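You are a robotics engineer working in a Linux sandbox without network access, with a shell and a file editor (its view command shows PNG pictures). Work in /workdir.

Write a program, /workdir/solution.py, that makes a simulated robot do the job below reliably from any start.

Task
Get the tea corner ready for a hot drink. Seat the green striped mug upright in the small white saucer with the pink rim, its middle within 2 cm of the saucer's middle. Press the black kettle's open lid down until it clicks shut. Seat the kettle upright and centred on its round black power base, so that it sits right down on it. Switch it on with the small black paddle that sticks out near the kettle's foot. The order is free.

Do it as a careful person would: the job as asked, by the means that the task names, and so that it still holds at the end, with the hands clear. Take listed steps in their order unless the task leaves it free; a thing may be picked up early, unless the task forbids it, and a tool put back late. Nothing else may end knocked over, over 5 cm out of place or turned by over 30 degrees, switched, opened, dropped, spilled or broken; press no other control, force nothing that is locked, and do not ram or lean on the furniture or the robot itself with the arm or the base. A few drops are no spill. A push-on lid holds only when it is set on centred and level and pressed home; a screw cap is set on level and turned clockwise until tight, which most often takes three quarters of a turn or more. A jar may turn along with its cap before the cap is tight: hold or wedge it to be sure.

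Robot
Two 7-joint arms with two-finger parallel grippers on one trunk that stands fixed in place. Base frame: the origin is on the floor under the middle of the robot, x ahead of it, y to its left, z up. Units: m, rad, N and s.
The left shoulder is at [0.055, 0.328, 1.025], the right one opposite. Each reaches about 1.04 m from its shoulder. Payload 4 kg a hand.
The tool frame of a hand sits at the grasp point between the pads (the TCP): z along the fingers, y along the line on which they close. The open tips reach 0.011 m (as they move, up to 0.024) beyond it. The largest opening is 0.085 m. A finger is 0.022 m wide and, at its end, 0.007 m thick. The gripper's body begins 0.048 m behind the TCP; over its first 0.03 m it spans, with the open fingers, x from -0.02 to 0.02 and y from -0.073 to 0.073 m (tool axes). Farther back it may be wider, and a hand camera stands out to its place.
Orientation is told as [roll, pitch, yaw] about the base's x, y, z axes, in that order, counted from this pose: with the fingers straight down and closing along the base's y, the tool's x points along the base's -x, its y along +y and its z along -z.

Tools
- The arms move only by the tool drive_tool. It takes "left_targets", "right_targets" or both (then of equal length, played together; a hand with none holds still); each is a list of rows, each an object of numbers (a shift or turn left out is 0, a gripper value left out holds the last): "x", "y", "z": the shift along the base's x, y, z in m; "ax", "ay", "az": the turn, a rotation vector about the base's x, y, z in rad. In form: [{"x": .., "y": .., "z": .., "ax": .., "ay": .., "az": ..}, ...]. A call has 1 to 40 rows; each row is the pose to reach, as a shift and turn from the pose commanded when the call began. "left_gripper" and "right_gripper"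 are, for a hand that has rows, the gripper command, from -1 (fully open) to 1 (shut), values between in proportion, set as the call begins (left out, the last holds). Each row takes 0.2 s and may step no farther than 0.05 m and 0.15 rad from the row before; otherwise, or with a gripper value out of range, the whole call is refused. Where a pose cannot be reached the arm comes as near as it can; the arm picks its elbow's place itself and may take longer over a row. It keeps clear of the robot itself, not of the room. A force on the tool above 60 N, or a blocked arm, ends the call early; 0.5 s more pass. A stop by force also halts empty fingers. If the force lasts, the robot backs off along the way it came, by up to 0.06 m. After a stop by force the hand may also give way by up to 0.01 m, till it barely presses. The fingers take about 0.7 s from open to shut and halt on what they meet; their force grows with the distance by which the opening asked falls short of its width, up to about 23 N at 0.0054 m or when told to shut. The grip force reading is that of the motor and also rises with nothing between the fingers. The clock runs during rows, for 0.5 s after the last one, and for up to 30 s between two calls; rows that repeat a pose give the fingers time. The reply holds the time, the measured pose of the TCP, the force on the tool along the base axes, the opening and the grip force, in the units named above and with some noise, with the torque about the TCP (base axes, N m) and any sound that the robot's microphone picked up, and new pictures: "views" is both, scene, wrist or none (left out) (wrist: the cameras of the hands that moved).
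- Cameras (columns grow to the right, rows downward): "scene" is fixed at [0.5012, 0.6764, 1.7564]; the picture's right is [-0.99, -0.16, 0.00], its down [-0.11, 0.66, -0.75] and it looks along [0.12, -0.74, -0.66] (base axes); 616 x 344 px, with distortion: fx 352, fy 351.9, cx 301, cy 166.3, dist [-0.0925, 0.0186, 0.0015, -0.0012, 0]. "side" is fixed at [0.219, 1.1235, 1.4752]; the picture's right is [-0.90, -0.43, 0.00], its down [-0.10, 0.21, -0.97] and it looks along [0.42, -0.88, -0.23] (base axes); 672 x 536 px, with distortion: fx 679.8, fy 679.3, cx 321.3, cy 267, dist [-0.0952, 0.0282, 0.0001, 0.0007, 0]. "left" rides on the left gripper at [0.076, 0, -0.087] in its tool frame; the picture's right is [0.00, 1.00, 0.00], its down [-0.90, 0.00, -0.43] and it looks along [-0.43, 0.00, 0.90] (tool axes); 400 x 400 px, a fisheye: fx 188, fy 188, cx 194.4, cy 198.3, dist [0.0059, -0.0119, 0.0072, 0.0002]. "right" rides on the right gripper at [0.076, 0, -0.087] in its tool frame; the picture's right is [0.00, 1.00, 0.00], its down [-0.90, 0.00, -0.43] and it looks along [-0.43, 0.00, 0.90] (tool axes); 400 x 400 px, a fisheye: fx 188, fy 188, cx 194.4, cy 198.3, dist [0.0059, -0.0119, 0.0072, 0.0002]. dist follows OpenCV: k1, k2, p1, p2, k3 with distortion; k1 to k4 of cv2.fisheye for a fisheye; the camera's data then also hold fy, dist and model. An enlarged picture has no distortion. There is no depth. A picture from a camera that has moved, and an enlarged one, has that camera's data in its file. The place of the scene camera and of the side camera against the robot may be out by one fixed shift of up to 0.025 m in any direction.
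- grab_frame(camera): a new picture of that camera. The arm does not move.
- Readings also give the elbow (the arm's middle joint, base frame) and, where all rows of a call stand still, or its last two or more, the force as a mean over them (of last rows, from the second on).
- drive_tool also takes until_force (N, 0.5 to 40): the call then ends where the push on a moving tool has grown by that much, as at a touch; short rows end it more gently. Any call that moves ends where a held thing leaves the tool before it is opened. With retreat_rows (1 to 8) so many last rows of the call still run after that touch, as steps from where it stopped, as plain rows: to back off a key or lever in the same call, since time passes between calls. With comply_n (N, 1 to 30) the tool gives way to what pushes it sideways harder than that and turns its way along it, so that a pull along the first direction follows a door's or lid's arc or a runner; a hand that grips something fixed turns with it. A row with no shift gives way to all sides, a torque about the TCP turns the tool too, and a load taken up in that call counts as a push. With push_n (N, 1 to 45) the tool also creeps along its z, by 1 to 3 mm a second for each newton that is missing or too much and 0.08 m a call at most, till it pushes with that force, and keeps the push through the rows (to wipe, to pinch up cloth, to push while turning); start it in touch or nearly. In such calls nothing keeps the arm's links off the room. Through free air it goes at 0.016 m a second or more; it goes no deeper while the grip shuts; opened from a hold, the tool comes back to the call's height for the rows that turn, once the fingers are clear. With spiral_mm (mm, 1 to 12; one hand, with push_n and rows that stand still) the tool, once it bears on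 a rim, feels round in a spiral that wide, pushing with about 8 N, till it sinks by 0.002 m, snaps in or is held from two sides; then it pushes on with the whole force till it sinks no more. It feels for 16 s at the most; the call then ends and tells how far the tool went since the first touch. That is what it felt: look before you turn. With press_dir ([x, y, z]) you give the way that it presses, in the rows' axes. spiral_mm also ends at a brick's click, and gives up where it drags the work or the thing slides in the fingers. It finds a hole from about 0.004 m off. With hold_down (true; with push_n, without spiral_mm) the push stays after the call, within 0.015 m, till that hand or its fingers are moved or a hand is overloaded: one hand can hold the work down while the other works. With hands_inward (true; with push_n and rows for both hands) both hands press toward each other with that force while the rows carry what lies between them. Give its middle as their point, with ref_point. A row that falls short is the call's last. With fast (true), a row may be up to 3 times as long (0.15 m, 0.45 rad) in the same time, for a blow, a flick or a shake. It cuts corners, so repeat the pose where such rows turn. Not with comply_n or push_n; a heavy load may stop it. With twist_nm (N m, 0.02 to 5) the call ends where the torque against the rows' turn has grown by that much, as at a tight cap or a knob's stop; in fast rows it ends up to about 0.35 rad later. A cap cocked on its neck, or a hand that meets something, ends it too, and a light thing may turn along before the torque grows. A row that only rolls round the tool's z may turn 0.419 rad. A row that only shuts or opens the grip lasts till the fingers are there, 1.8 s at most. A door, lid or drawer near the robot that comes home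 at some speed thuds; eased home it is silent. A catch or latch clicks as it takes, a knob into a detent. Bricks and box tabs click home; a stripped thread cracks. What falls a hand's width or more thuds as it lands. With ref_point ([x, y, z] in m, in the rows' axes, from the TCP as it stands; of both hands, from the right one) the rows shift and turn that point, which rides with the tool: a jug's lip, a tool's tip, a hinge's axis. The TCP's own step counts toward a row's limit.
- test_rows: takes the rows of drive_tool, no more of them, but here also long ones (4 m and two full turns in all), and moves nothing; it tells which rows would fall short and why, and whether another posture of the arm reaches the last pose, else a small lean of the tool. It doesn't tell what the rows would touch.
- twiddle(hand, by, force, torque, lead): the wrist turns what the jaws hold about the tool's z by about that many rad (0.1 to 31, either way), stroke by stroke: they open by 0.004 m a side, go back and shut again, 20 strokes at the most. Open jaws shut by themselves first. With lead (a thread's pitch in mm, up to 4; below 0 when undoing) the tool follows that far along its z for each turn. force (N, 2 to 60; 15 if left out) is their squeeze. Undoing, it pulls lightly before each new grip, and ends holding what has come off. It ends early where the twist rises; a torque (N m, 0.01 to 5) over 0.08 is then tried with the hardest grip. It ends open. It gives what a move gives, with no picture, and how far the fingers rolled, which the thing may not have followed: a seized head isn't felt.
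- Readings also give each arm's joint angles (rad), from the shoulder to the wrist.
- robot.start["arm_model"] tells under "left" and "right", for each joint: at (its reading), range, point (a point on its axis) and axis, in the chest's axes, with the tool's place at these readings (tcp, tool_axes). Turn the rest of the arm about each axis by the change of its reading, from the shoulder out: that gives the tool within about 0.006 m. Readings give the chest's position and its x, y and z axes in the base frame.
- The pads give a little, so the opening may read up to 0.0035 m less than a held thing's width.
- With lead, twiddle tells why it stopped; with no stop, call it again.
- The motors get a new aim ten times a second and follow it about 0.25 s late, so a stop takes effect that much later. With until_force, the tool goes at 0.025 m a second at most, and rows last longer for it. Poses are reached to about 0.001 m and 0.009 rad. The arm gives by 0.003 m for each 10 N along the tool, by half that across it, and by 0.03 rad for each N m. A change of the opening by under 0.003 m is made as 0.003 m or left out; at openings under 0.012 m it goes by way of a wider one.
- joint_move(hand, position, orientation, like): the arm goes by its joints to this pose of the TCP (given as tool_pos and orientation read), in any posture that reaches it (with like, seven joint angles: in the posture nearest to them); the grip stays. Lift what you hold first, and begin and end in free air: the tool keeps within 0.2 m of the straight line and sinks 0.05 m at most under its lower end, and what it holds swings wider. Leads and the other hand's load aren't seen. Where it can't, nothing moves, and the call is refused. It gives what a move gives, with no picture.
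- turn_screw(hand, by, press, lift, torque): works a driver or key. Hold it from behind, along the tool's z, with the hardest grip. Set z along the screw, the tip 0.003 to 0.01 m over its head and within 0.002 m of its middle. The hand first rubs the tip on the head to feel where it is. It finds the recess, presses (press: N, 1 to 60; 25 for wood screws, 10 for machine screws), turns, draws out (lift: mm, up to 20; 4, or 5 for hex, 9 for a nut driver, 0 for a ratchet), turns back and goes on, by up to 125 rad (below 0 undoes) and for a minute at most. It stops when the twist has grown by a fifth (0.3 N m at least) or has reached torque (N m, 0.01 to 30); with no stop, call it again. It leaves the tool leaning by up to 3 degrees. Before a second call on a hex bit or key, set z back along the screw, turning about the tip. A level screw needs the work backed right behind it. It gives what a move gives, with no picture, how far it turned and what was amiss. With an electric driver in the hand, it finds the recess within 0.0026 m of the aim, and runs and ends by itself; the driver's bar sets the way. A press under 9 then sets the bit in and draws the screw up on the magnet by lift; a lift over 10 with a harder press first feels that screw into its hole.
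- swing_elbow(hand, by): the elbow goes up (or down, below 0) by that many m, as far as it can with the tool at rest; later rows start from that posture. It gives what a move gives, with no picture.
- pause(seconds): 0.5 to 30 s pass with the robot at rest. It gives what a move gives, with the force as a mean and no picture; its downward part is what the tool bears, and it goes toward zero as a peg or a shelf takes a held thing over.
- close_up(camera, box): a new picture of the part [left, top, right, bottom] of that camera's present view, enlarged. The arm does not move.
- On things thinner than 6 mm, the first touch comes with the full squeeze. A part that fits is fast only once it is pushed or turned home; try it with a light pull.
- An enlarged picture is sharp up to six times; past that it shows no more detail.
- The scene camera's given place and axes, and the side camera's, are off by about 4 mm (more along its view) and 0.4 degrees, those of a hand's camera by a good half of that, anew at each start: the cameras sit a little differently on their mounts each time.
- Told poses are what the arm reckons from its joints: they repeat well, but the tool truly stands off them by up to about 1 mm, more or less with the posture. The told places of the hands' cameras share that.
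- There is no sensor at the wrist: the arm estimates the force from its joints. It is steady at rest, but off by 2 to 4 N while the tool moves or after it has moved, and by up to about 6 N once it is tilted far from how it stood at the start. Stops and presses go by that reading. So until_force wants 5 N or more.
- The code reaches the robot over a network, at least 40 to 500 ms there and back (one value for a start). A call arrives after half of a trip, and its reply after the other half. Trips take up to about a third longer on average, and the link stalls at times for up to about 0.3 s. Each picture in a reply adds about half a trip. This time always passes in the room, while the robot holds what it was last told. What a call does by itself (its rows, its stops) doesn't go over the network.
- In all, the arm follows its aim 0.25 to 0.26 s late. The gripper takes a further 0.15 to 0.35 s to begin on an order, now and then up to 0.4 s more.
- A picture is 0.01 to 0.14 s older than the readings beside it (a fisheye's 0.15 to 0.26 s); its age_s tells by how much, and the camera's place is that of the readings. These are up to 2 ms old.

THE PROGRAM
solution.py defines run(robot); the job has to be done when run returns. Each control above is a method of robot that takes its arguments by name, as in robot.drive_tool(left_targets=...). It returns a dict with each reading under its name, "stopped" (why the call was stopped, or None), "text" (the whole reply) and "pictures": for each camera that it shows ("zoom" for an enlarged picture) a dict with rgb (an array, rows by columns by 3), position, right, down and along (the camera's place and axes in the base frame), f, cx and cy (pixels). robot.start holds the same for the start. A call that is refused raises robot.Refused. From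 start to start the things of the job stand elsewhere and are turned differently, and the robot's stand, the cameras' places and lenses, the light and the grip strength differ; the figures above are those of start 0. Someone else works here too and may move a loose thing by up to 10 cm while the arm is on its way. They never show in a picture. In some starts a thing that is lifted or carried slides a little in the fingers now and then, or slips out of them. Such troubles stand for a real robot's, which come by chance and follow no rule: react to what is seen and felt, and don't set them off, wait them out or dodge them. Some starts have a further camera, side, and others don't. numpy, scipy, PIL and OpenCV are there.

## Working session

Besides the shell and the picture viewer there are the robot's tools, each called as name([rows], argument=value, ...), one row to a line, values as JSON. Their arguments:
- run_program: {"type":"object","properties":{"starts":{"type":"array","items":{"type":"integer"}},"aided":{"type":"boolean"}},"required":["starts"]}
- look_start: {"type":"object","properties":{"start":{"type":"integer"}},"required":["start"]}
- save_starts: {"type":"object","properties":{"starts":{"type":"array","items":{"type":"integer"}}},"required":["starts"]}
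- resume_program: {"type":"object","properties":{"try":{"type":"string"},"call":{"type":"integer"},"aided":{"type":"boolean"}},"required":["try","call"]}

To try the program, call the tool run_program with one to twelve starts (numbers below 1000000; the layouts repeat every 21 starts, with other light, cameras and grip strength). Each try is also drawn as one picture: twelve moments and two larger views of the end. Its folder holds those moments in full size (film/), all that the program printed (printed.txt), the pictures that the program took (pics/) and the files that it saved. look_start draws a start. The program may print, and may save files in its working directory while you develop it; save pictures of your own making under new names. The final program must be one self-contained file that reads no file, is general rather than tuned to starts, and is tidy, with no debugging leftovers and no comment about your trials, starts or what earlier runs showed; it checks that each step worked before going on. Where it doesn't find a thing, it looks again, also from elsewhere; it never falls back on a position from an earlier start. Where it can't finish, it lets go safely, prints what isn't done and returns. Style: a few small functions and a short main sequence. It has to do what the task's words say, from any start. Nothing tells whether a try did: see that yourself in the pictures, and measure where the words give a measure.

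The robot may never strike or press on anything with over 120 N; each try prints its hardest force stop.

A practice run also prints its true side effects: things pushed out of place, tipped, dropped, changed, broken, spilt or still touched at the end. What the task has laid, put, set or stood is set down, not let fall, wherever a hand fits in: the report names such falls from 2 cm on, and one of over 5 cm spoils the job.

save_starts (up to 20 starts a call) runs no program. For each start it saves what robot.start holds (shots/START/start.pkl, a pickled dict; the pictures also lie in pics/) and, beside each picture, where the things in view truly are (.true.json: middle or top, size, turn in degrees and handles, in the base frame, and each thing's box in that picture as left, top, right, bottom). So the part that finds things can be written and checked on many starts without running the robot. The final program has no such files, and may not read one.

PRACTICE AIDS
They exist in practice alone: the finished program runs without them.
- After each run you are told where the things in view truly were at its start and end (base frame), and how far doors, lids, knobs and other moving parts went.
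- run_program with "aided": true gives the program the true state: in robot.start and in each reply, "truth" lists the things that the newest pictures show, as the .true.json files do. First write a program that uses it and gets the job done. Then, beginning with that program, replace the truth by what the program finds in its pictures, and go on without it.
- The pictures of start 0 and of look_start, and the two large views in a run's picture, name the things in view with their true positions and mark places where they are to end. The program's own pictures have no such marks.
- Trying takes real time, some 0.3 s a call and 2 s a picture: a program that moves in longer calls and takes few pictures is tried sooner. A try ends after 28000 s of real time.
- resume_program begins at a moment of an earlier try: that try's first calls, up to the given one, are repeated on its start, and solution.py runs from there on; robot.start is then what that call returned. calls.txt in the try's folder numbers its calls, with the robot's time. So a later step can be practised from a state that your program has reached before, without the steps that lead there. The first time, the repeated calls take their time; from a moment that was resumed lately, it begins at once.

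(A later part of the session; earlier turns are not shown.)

View /workdir/v/z0.png

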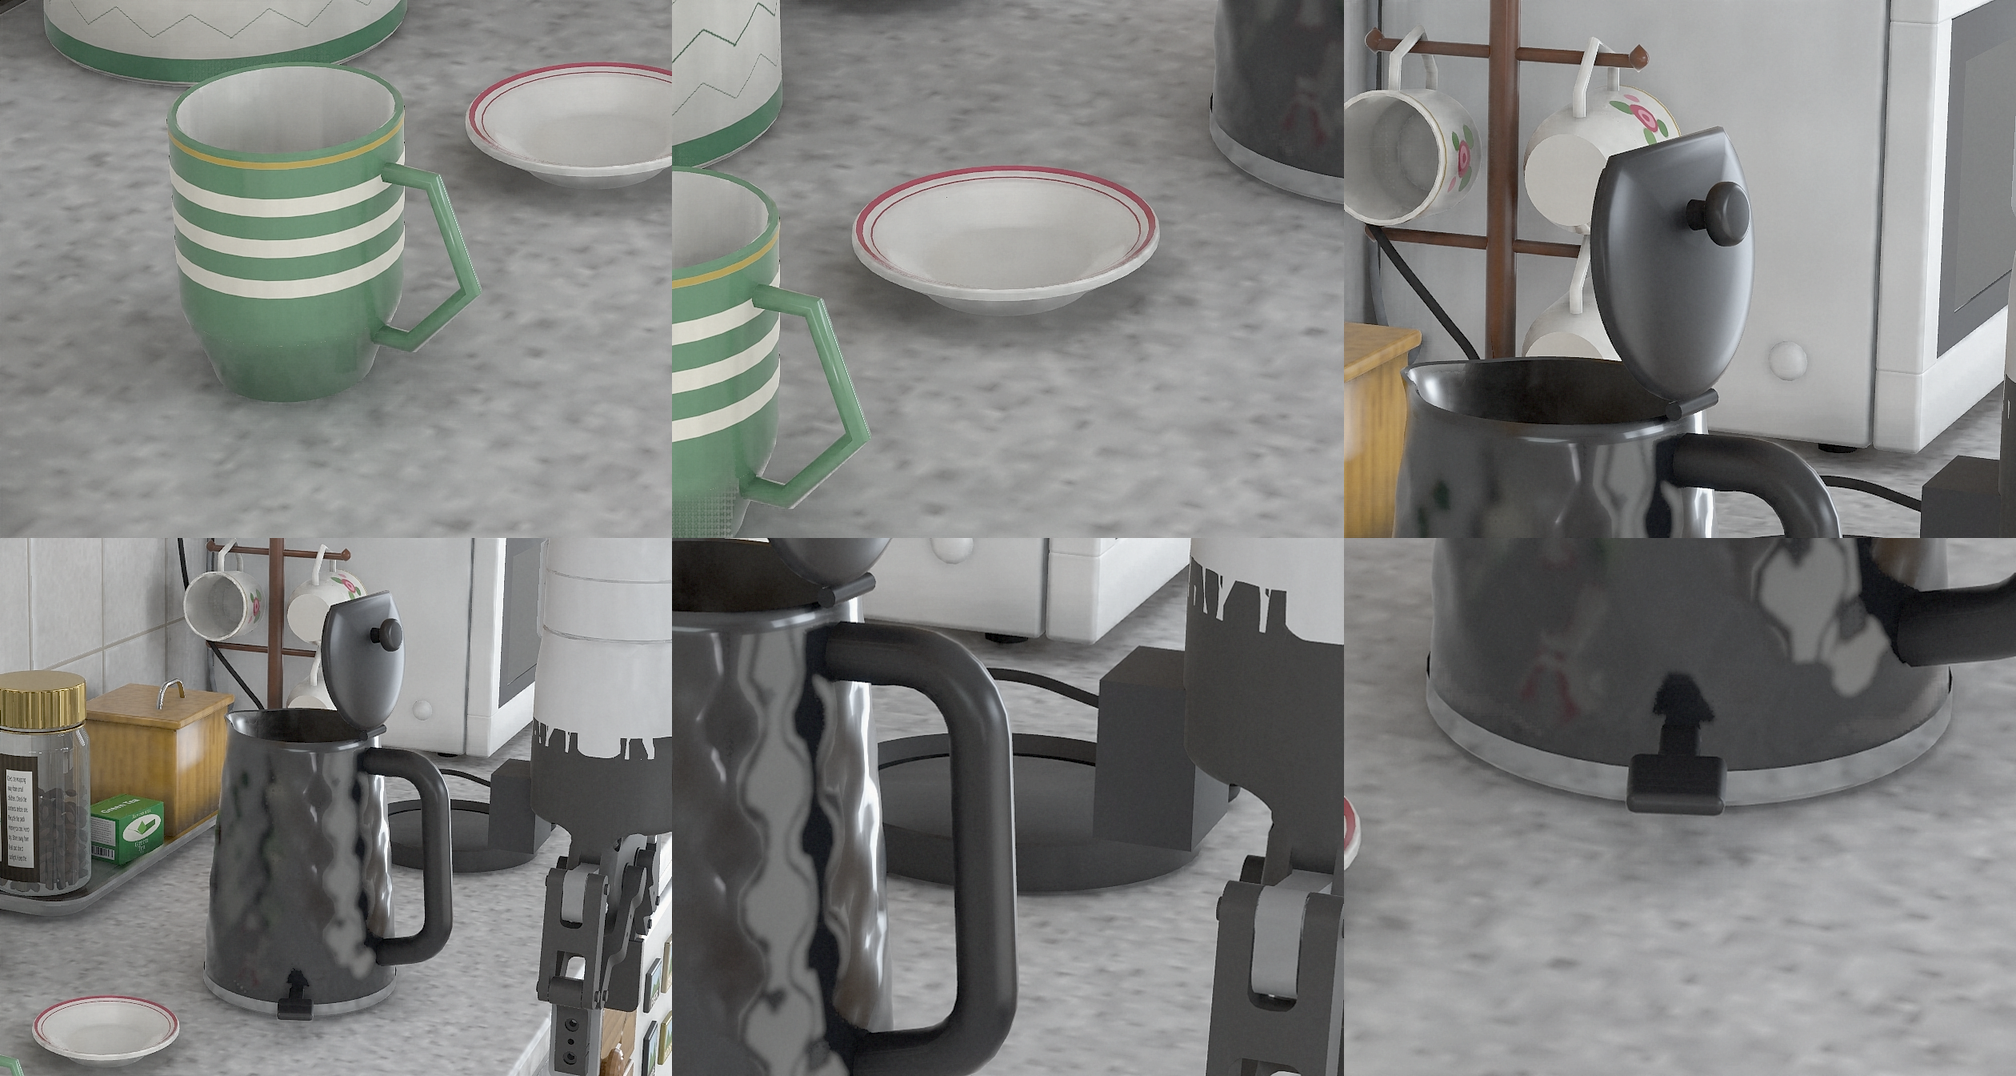

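View /workdir/v/z3.png

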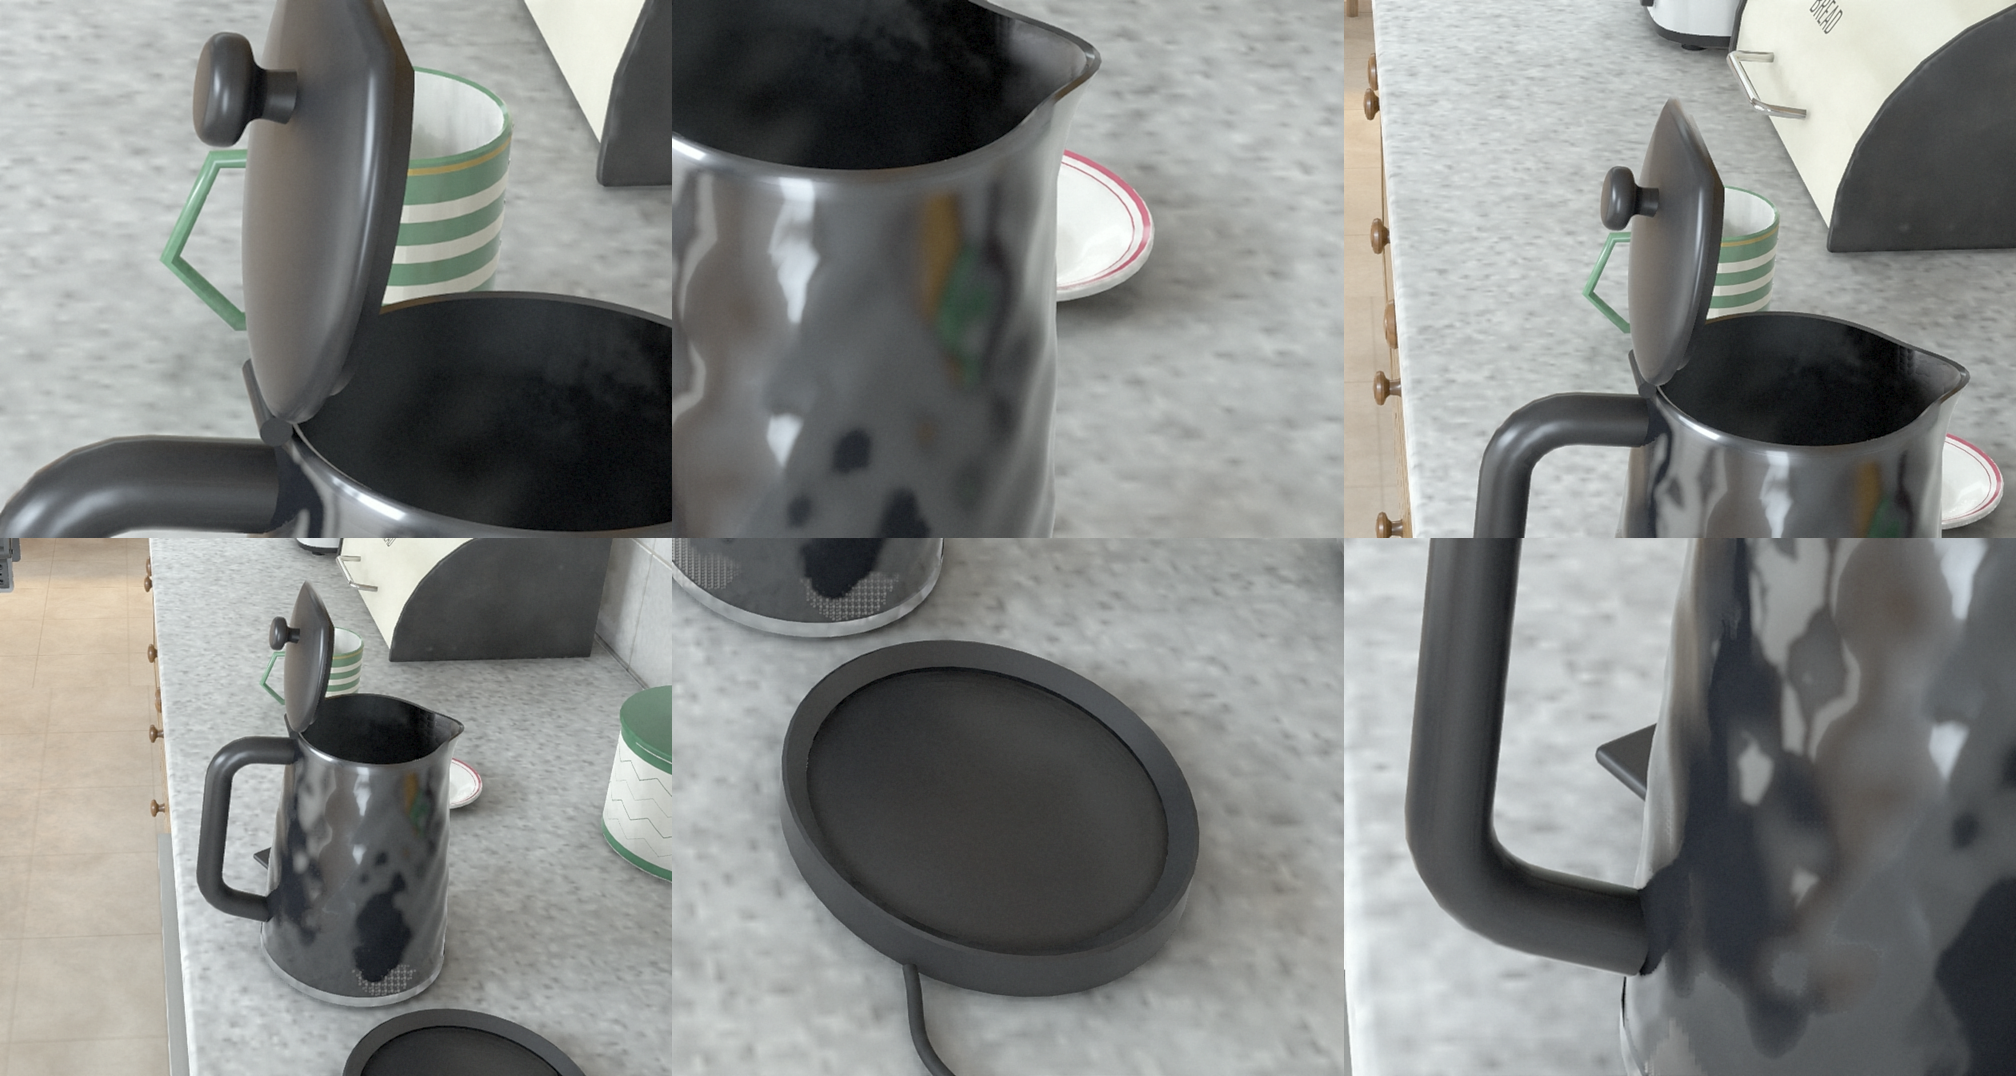

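View /workdir/v/z13.png

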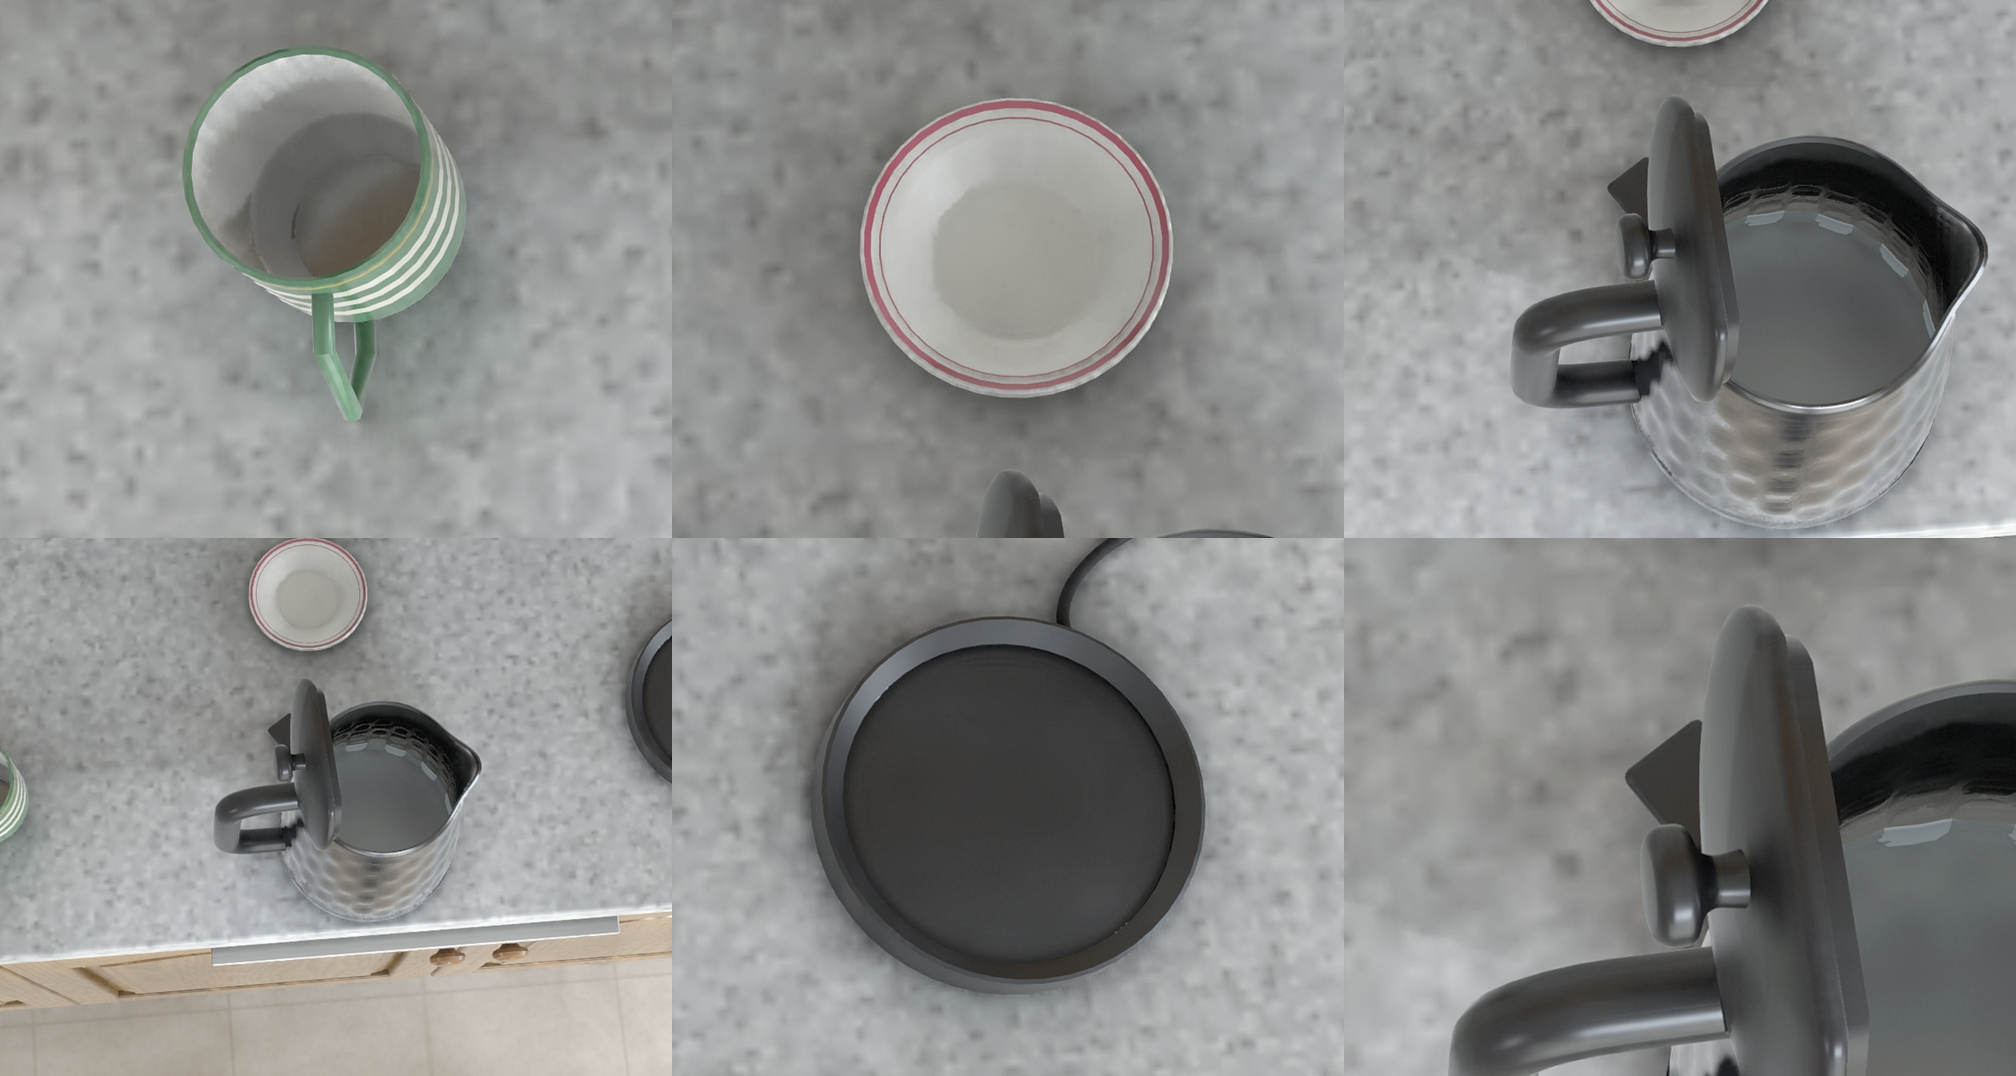

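```bash
cd /workdir; cat > dev.py <<'E'
import pickle, json, glob, numpy as np, cv2
def load(i):
    s=pickle.load(open(f'/workdir/shots/{i}/start.pkl','rb'))
    th={}
    for f in glob.glob(f'/workdir/shots/{i}/pics/000*.true.json'):
        th.update(names(json.load(open(f))['things']))
    return s,th
def names(things):
    return {t['name']+('_top' if 'top' in t else ''):t for t in things}
def proj(p,X):
    d=np.asarray(X,float)-p['position']
    x,y,z=d@p['right'],d@p['down'],d@p['along']
    m=p.get('model')
    if m=='fisheye':
        r=np.hypot(x,y)+1e-12; t=np.arctan2(r,z); k=p['dist']
        s=t*(1+k[0]*t**2+k[1]*t**4+k[2]*t**6+k[3]*t**8)/r
        a,b=x*s,y*s
    else:
        a,b=x/z,y/z
        if m=='radial':
            k=p['dist']; r2=a*a+b*b; s=1+k[0]*r2+k[1]*r2**2+k[4]*r2**3
            a,b=a*s+2*k[2]*a*b+k[3]*(r2+2*a*a), b*s+k[2]*(r2+2*b*b)+2*k[3]*a*b
    return np.stack([p['cx']+p['f']*a,p['cy']+p.get('fy',p['f'])*b],-1)
def ray(p,uv):
    uv=np.atleast_2d(np.asarray(uv,float))
    K=np.array([[p['f'],0,p['cx']],[0,p.get('fy',p['f']),p['cy']],[0,0,1]])
    m=p.get('model')
    if m=='fisheye': n=cv2.fisheye.undistortPoints(uv[None],K,np.array(p['dist']))[0]
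    elif m=='radial': n=cv2.undistortPoints(uv[None],K,np.array(p['dist']))[:,0]
    else: n=(uv-K[:2,2])/p['f']
    d=n[:,:1]*p['right']+n[:,1:]*p['down']+p['along']
    return d/np.linalg.norm(d,axis=1,keepdims=True)
def hit(p,uv,n,c):
    d=ray(p,uv); n=np.asarray(n,float)
    t=(c-p['position']@n)/(d@n)
    return p['position']+t[:,None]*d
def circ(c,r,z,n=64):
    a=np.linspace(0,2*np.pi,n)
    return np.c_[c[0]+r*np.cos(a),c[1]+r*np.sin(a),np.full(n,z)]
def draw(im,p,X,col=(0,255,255),s=1):
    uv=proj(p,X)*s+(s-1)/2
    cv2.polylines(im,[np.clip(uv*16,-1e6,1e6).astype(np.int32)],False,col,1,cv2.LINE_AA,4)
def bgr(p,g=1,s=1):
    im=np.clip(255*(p['rgb'][...,::-1]/255.)**g,0,255).astype('uint8').copy()
    return im if s==1 else cv2.resize(im,None,fx=s,fy=s,interpolation=cv2.INTER_CUBIC)
def sheet(ims,n,path):
    h=max(i.shape[0] for i in ims); w=max(i.shape[1] for i in ims)
    ims=[cv2.copyMakeBorder(i,0,h-i.shape[0],0,w-i.shape[1],0) for i in ims]
    while len(ims)%n: ims.append(ims[0]*0)
    cv2.imwrite(path,np.vstack([np.hstack(ims[j:j+n]) for j in range(0,len(ims),n)]))
E
cat > t1.py <<'E'
from dev import *
ims=[]
for s in (0,3,13):
    o=pickle.load(open(f'runs/003_start{s}/zooms.pkl','rb')); th=names(o['truth'])
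    for key in ('green mug','kettle'):
        p=o[key]; im=bgr(p,.7)
        m=th['green mug']['centre']; 
        draw(im,p,circ(m,.038,1.04)); draw(im,p,circ(m,.026,.945))
        sa=th['rose saucer']['centre']; draw(im,p,circ(sa,.052,.965))
        k=th['kettle']; c=np.array(k['centre']); 
        draw(im,p,circ(c,.074,.945)); draw(im,p,circ(c,.055,1.15))
        for X in (k['handles'][0],th['kettle lid']['pivot'],th['kettle lid']['handles'][0],th['kettle switch']['handles'][0],th['green mug']['handles'][0]):
            cv2.circle(im,tuple(proj(p,X).round().astype(int).tolist()),3,(0,0,255),-1)
        b=th['kettle base_top']['top']; draw(im,p,circ(b,.086,.968))
        ims.append(im)
sheet(ims[::2]+ims[1::2],3,'v/a.png')
E
python3 t1.py
```

```text
(no output)
```

View /workdir/v/a.png

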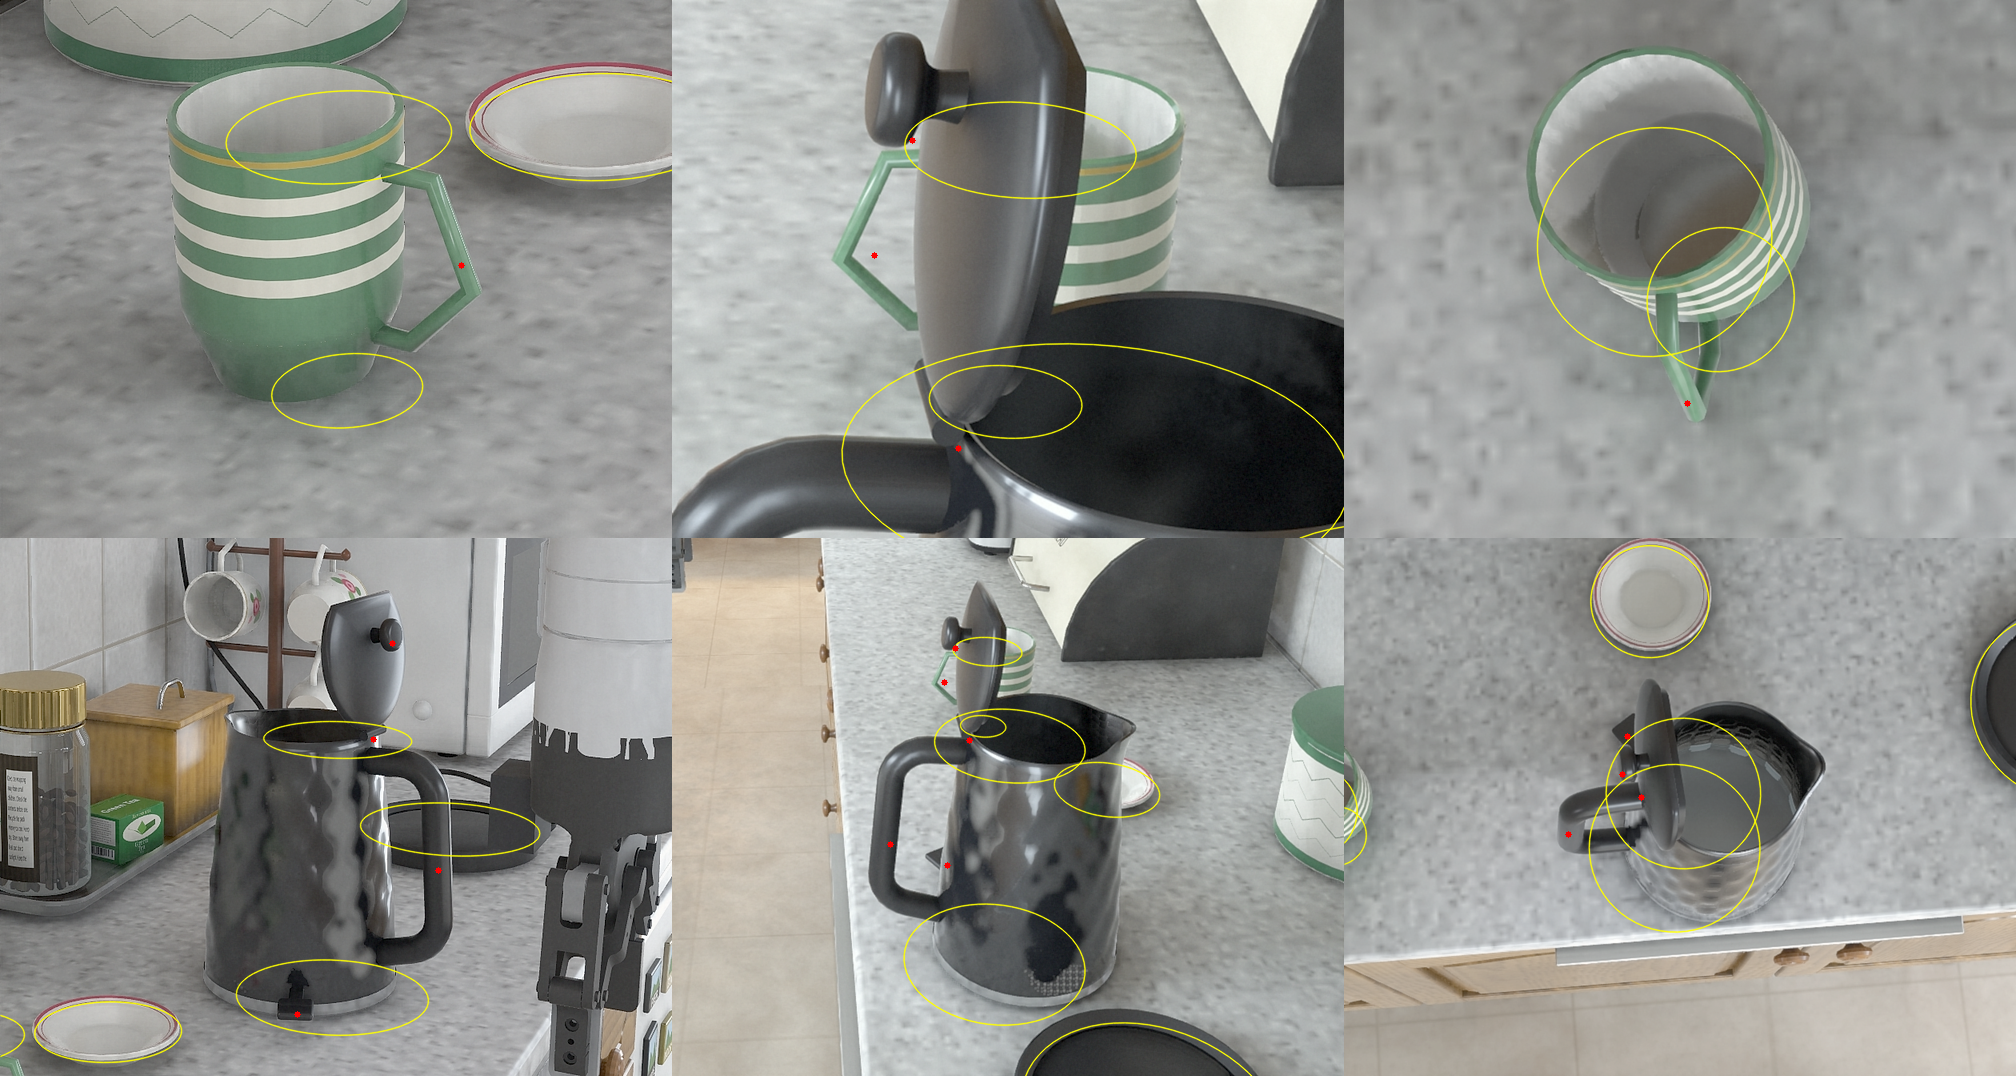

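```bash
cd /workdir; cat > t2.py <<'E'
from dev import *
o=pickle.load(open(f'runs/003_start3/zooms.pkl','rb')); th=names(o['truth'])
p=o['kettle']
# rectify onto the handle plane
ax=np.array([0.651+.0285,-0.08])
u=np.arange(0.16,-0.1,-.0004); z=np.arange(0.35,-0.03,-.0004)
U,Z=np.meshgrid(u,z)
X=np.stack([ax[0]-U,ax[1]+0*U,.945+Z],-1)
uv=proj(p,X).astype('float32')
im=cv2.remap(bgr(p,.7),uv[...,0],uv[...,1]-14,cv2.INTER_CUBIC)
for a in np.arange(-0.08,0.16,.02):
    c=int((0.16-a)/.0004); cv2.line(im,(c,0),(c,2000),(0,255,255),1); cv2.putText(im,'%d'%round(a*1000),(c,12),0,.4,(0,0,255))
for a in np.arange(0,0.35,.02):
    c=int((0.35-a)/.0004); cv2.line(im,(0,c),(2000,c),(0,255,255),1); cv2.putText(im,'%d'%round(a*1000),(0,c),0,.4,(0,0,255))
s,th=load(0)
sheet([im,bgr(s['pictures']['side'],1,2)[:950]],2,'v/a.png')
E
python3 t2.py
```

```text
(no output)
```

View /workdir/v/a.png

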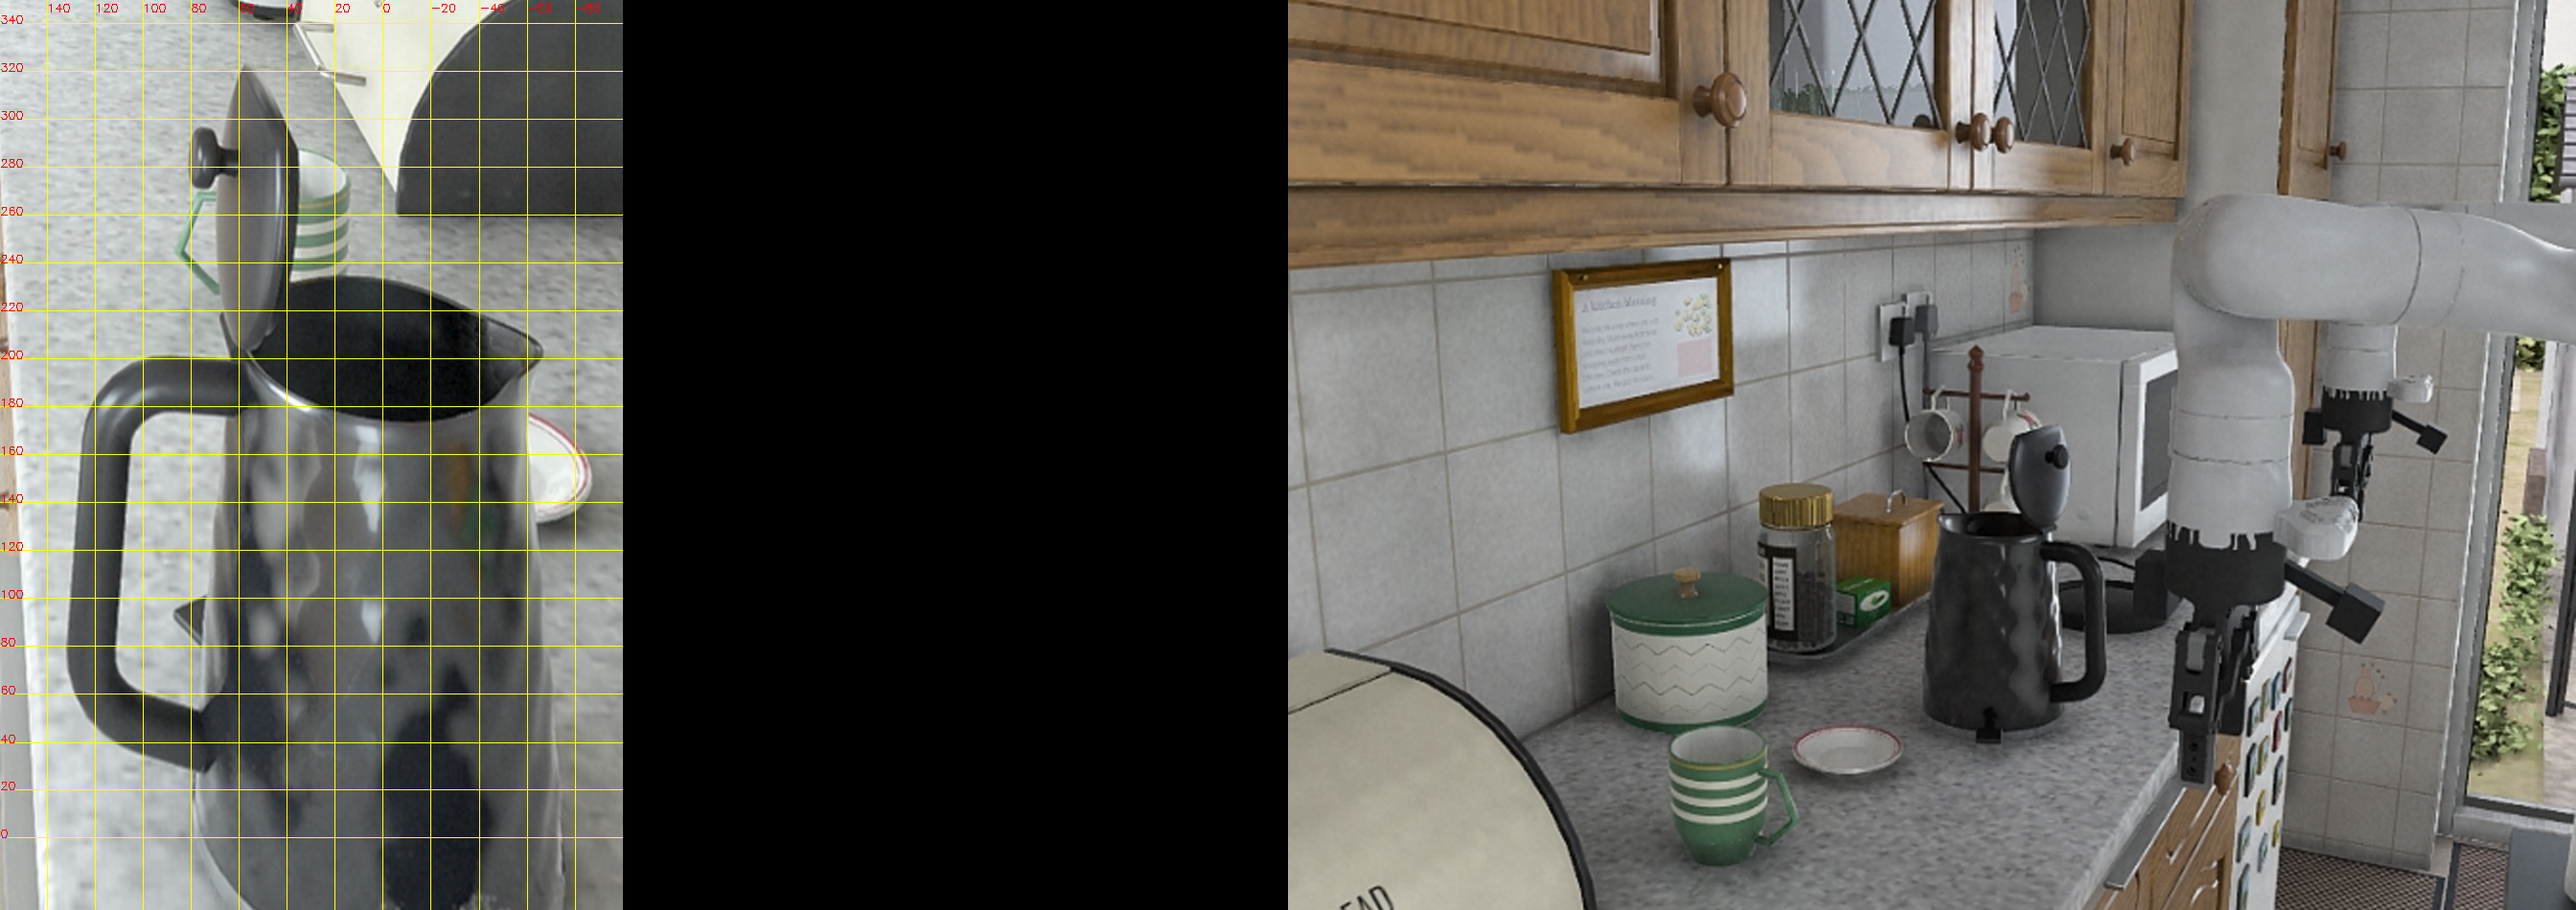

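```bash
cd /workdir; cat > t3.py <<'E'
from dev import *
ims=[]
for i in range(21):
    s,th=load(i)
    p=s['pictures']['scene']
    x=np.arange(1.25,0.3,-.003); y=np.arange(.8,-.8,-.003)
    Y,X=np.meshgrid(y,x)
    uv=proj(p,np.stack([X,Y,0*X+.945],-1)).astype('float32')
    im=cv2.remap(bgr(p,.8),uv[...,0],uv[...,1],cv2.INTER_CUBIC)
    for a in (.4,.5,.6,.8,1.0,1.1,1.2):
        c=int((1.25-a)/.003); cv2.line(im,(0,c),(2000,c),(0,255,255),1); cv2.putText(im,'%.1f'%a,(0,c),0,.4,(0,0,255))
    cv2.putText(im,str(i),(250,20),0,.8,(0,0,255),2)
    ims.append(im)
sheet(ims[:20],4,'v/a.png')
s,th=load(0)
def plane(p,a,b):
    d=ray(p,[a,b]); n=np.cross(d[0],d[1]); n/=np.linalg.norm(n); return n,n@p['position']
n1,c1=plane(s['pictures']['side'],(0,139),(465,117))
n2,c2=plane(s['pictures']['scene'],(0,315),(253,0))
d=np.cross(n1,n2); print(d/np.linalg.norm(d))
for y in (0.4,0,-.4): print(np.linalg.solve([n1,n2,[0,1,0]],[c1,c2,y]))
r1=ray(s['pictures']['side'],[(232,52)])[0]; r2=ray(s['pictures']['scene'],[(156,66)])[0]
A=np.c_[r1,-r2]; t=np.linalg.lstsq(A,s['pictures']['scene']['position']-s['pictures']['side']['position'],rcond=None)[0]
print('knob',s['pictures']['side']['position']+t[0]*r1,s['pictures']['scene']['position']+t[1]*r2)
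E
python3 t3.py
```

```text
[-0.0170227   0.99984166  0.00518455]
[0.80862617 0.4        1.44376107]
[0.81543633 0.         1.44168692]
[ 0.82224649 -0.4         1.43961277]
knob [0.76333506 0.27805584 1.54981288] [0.76266231 0.27762153 1.54979977]
```

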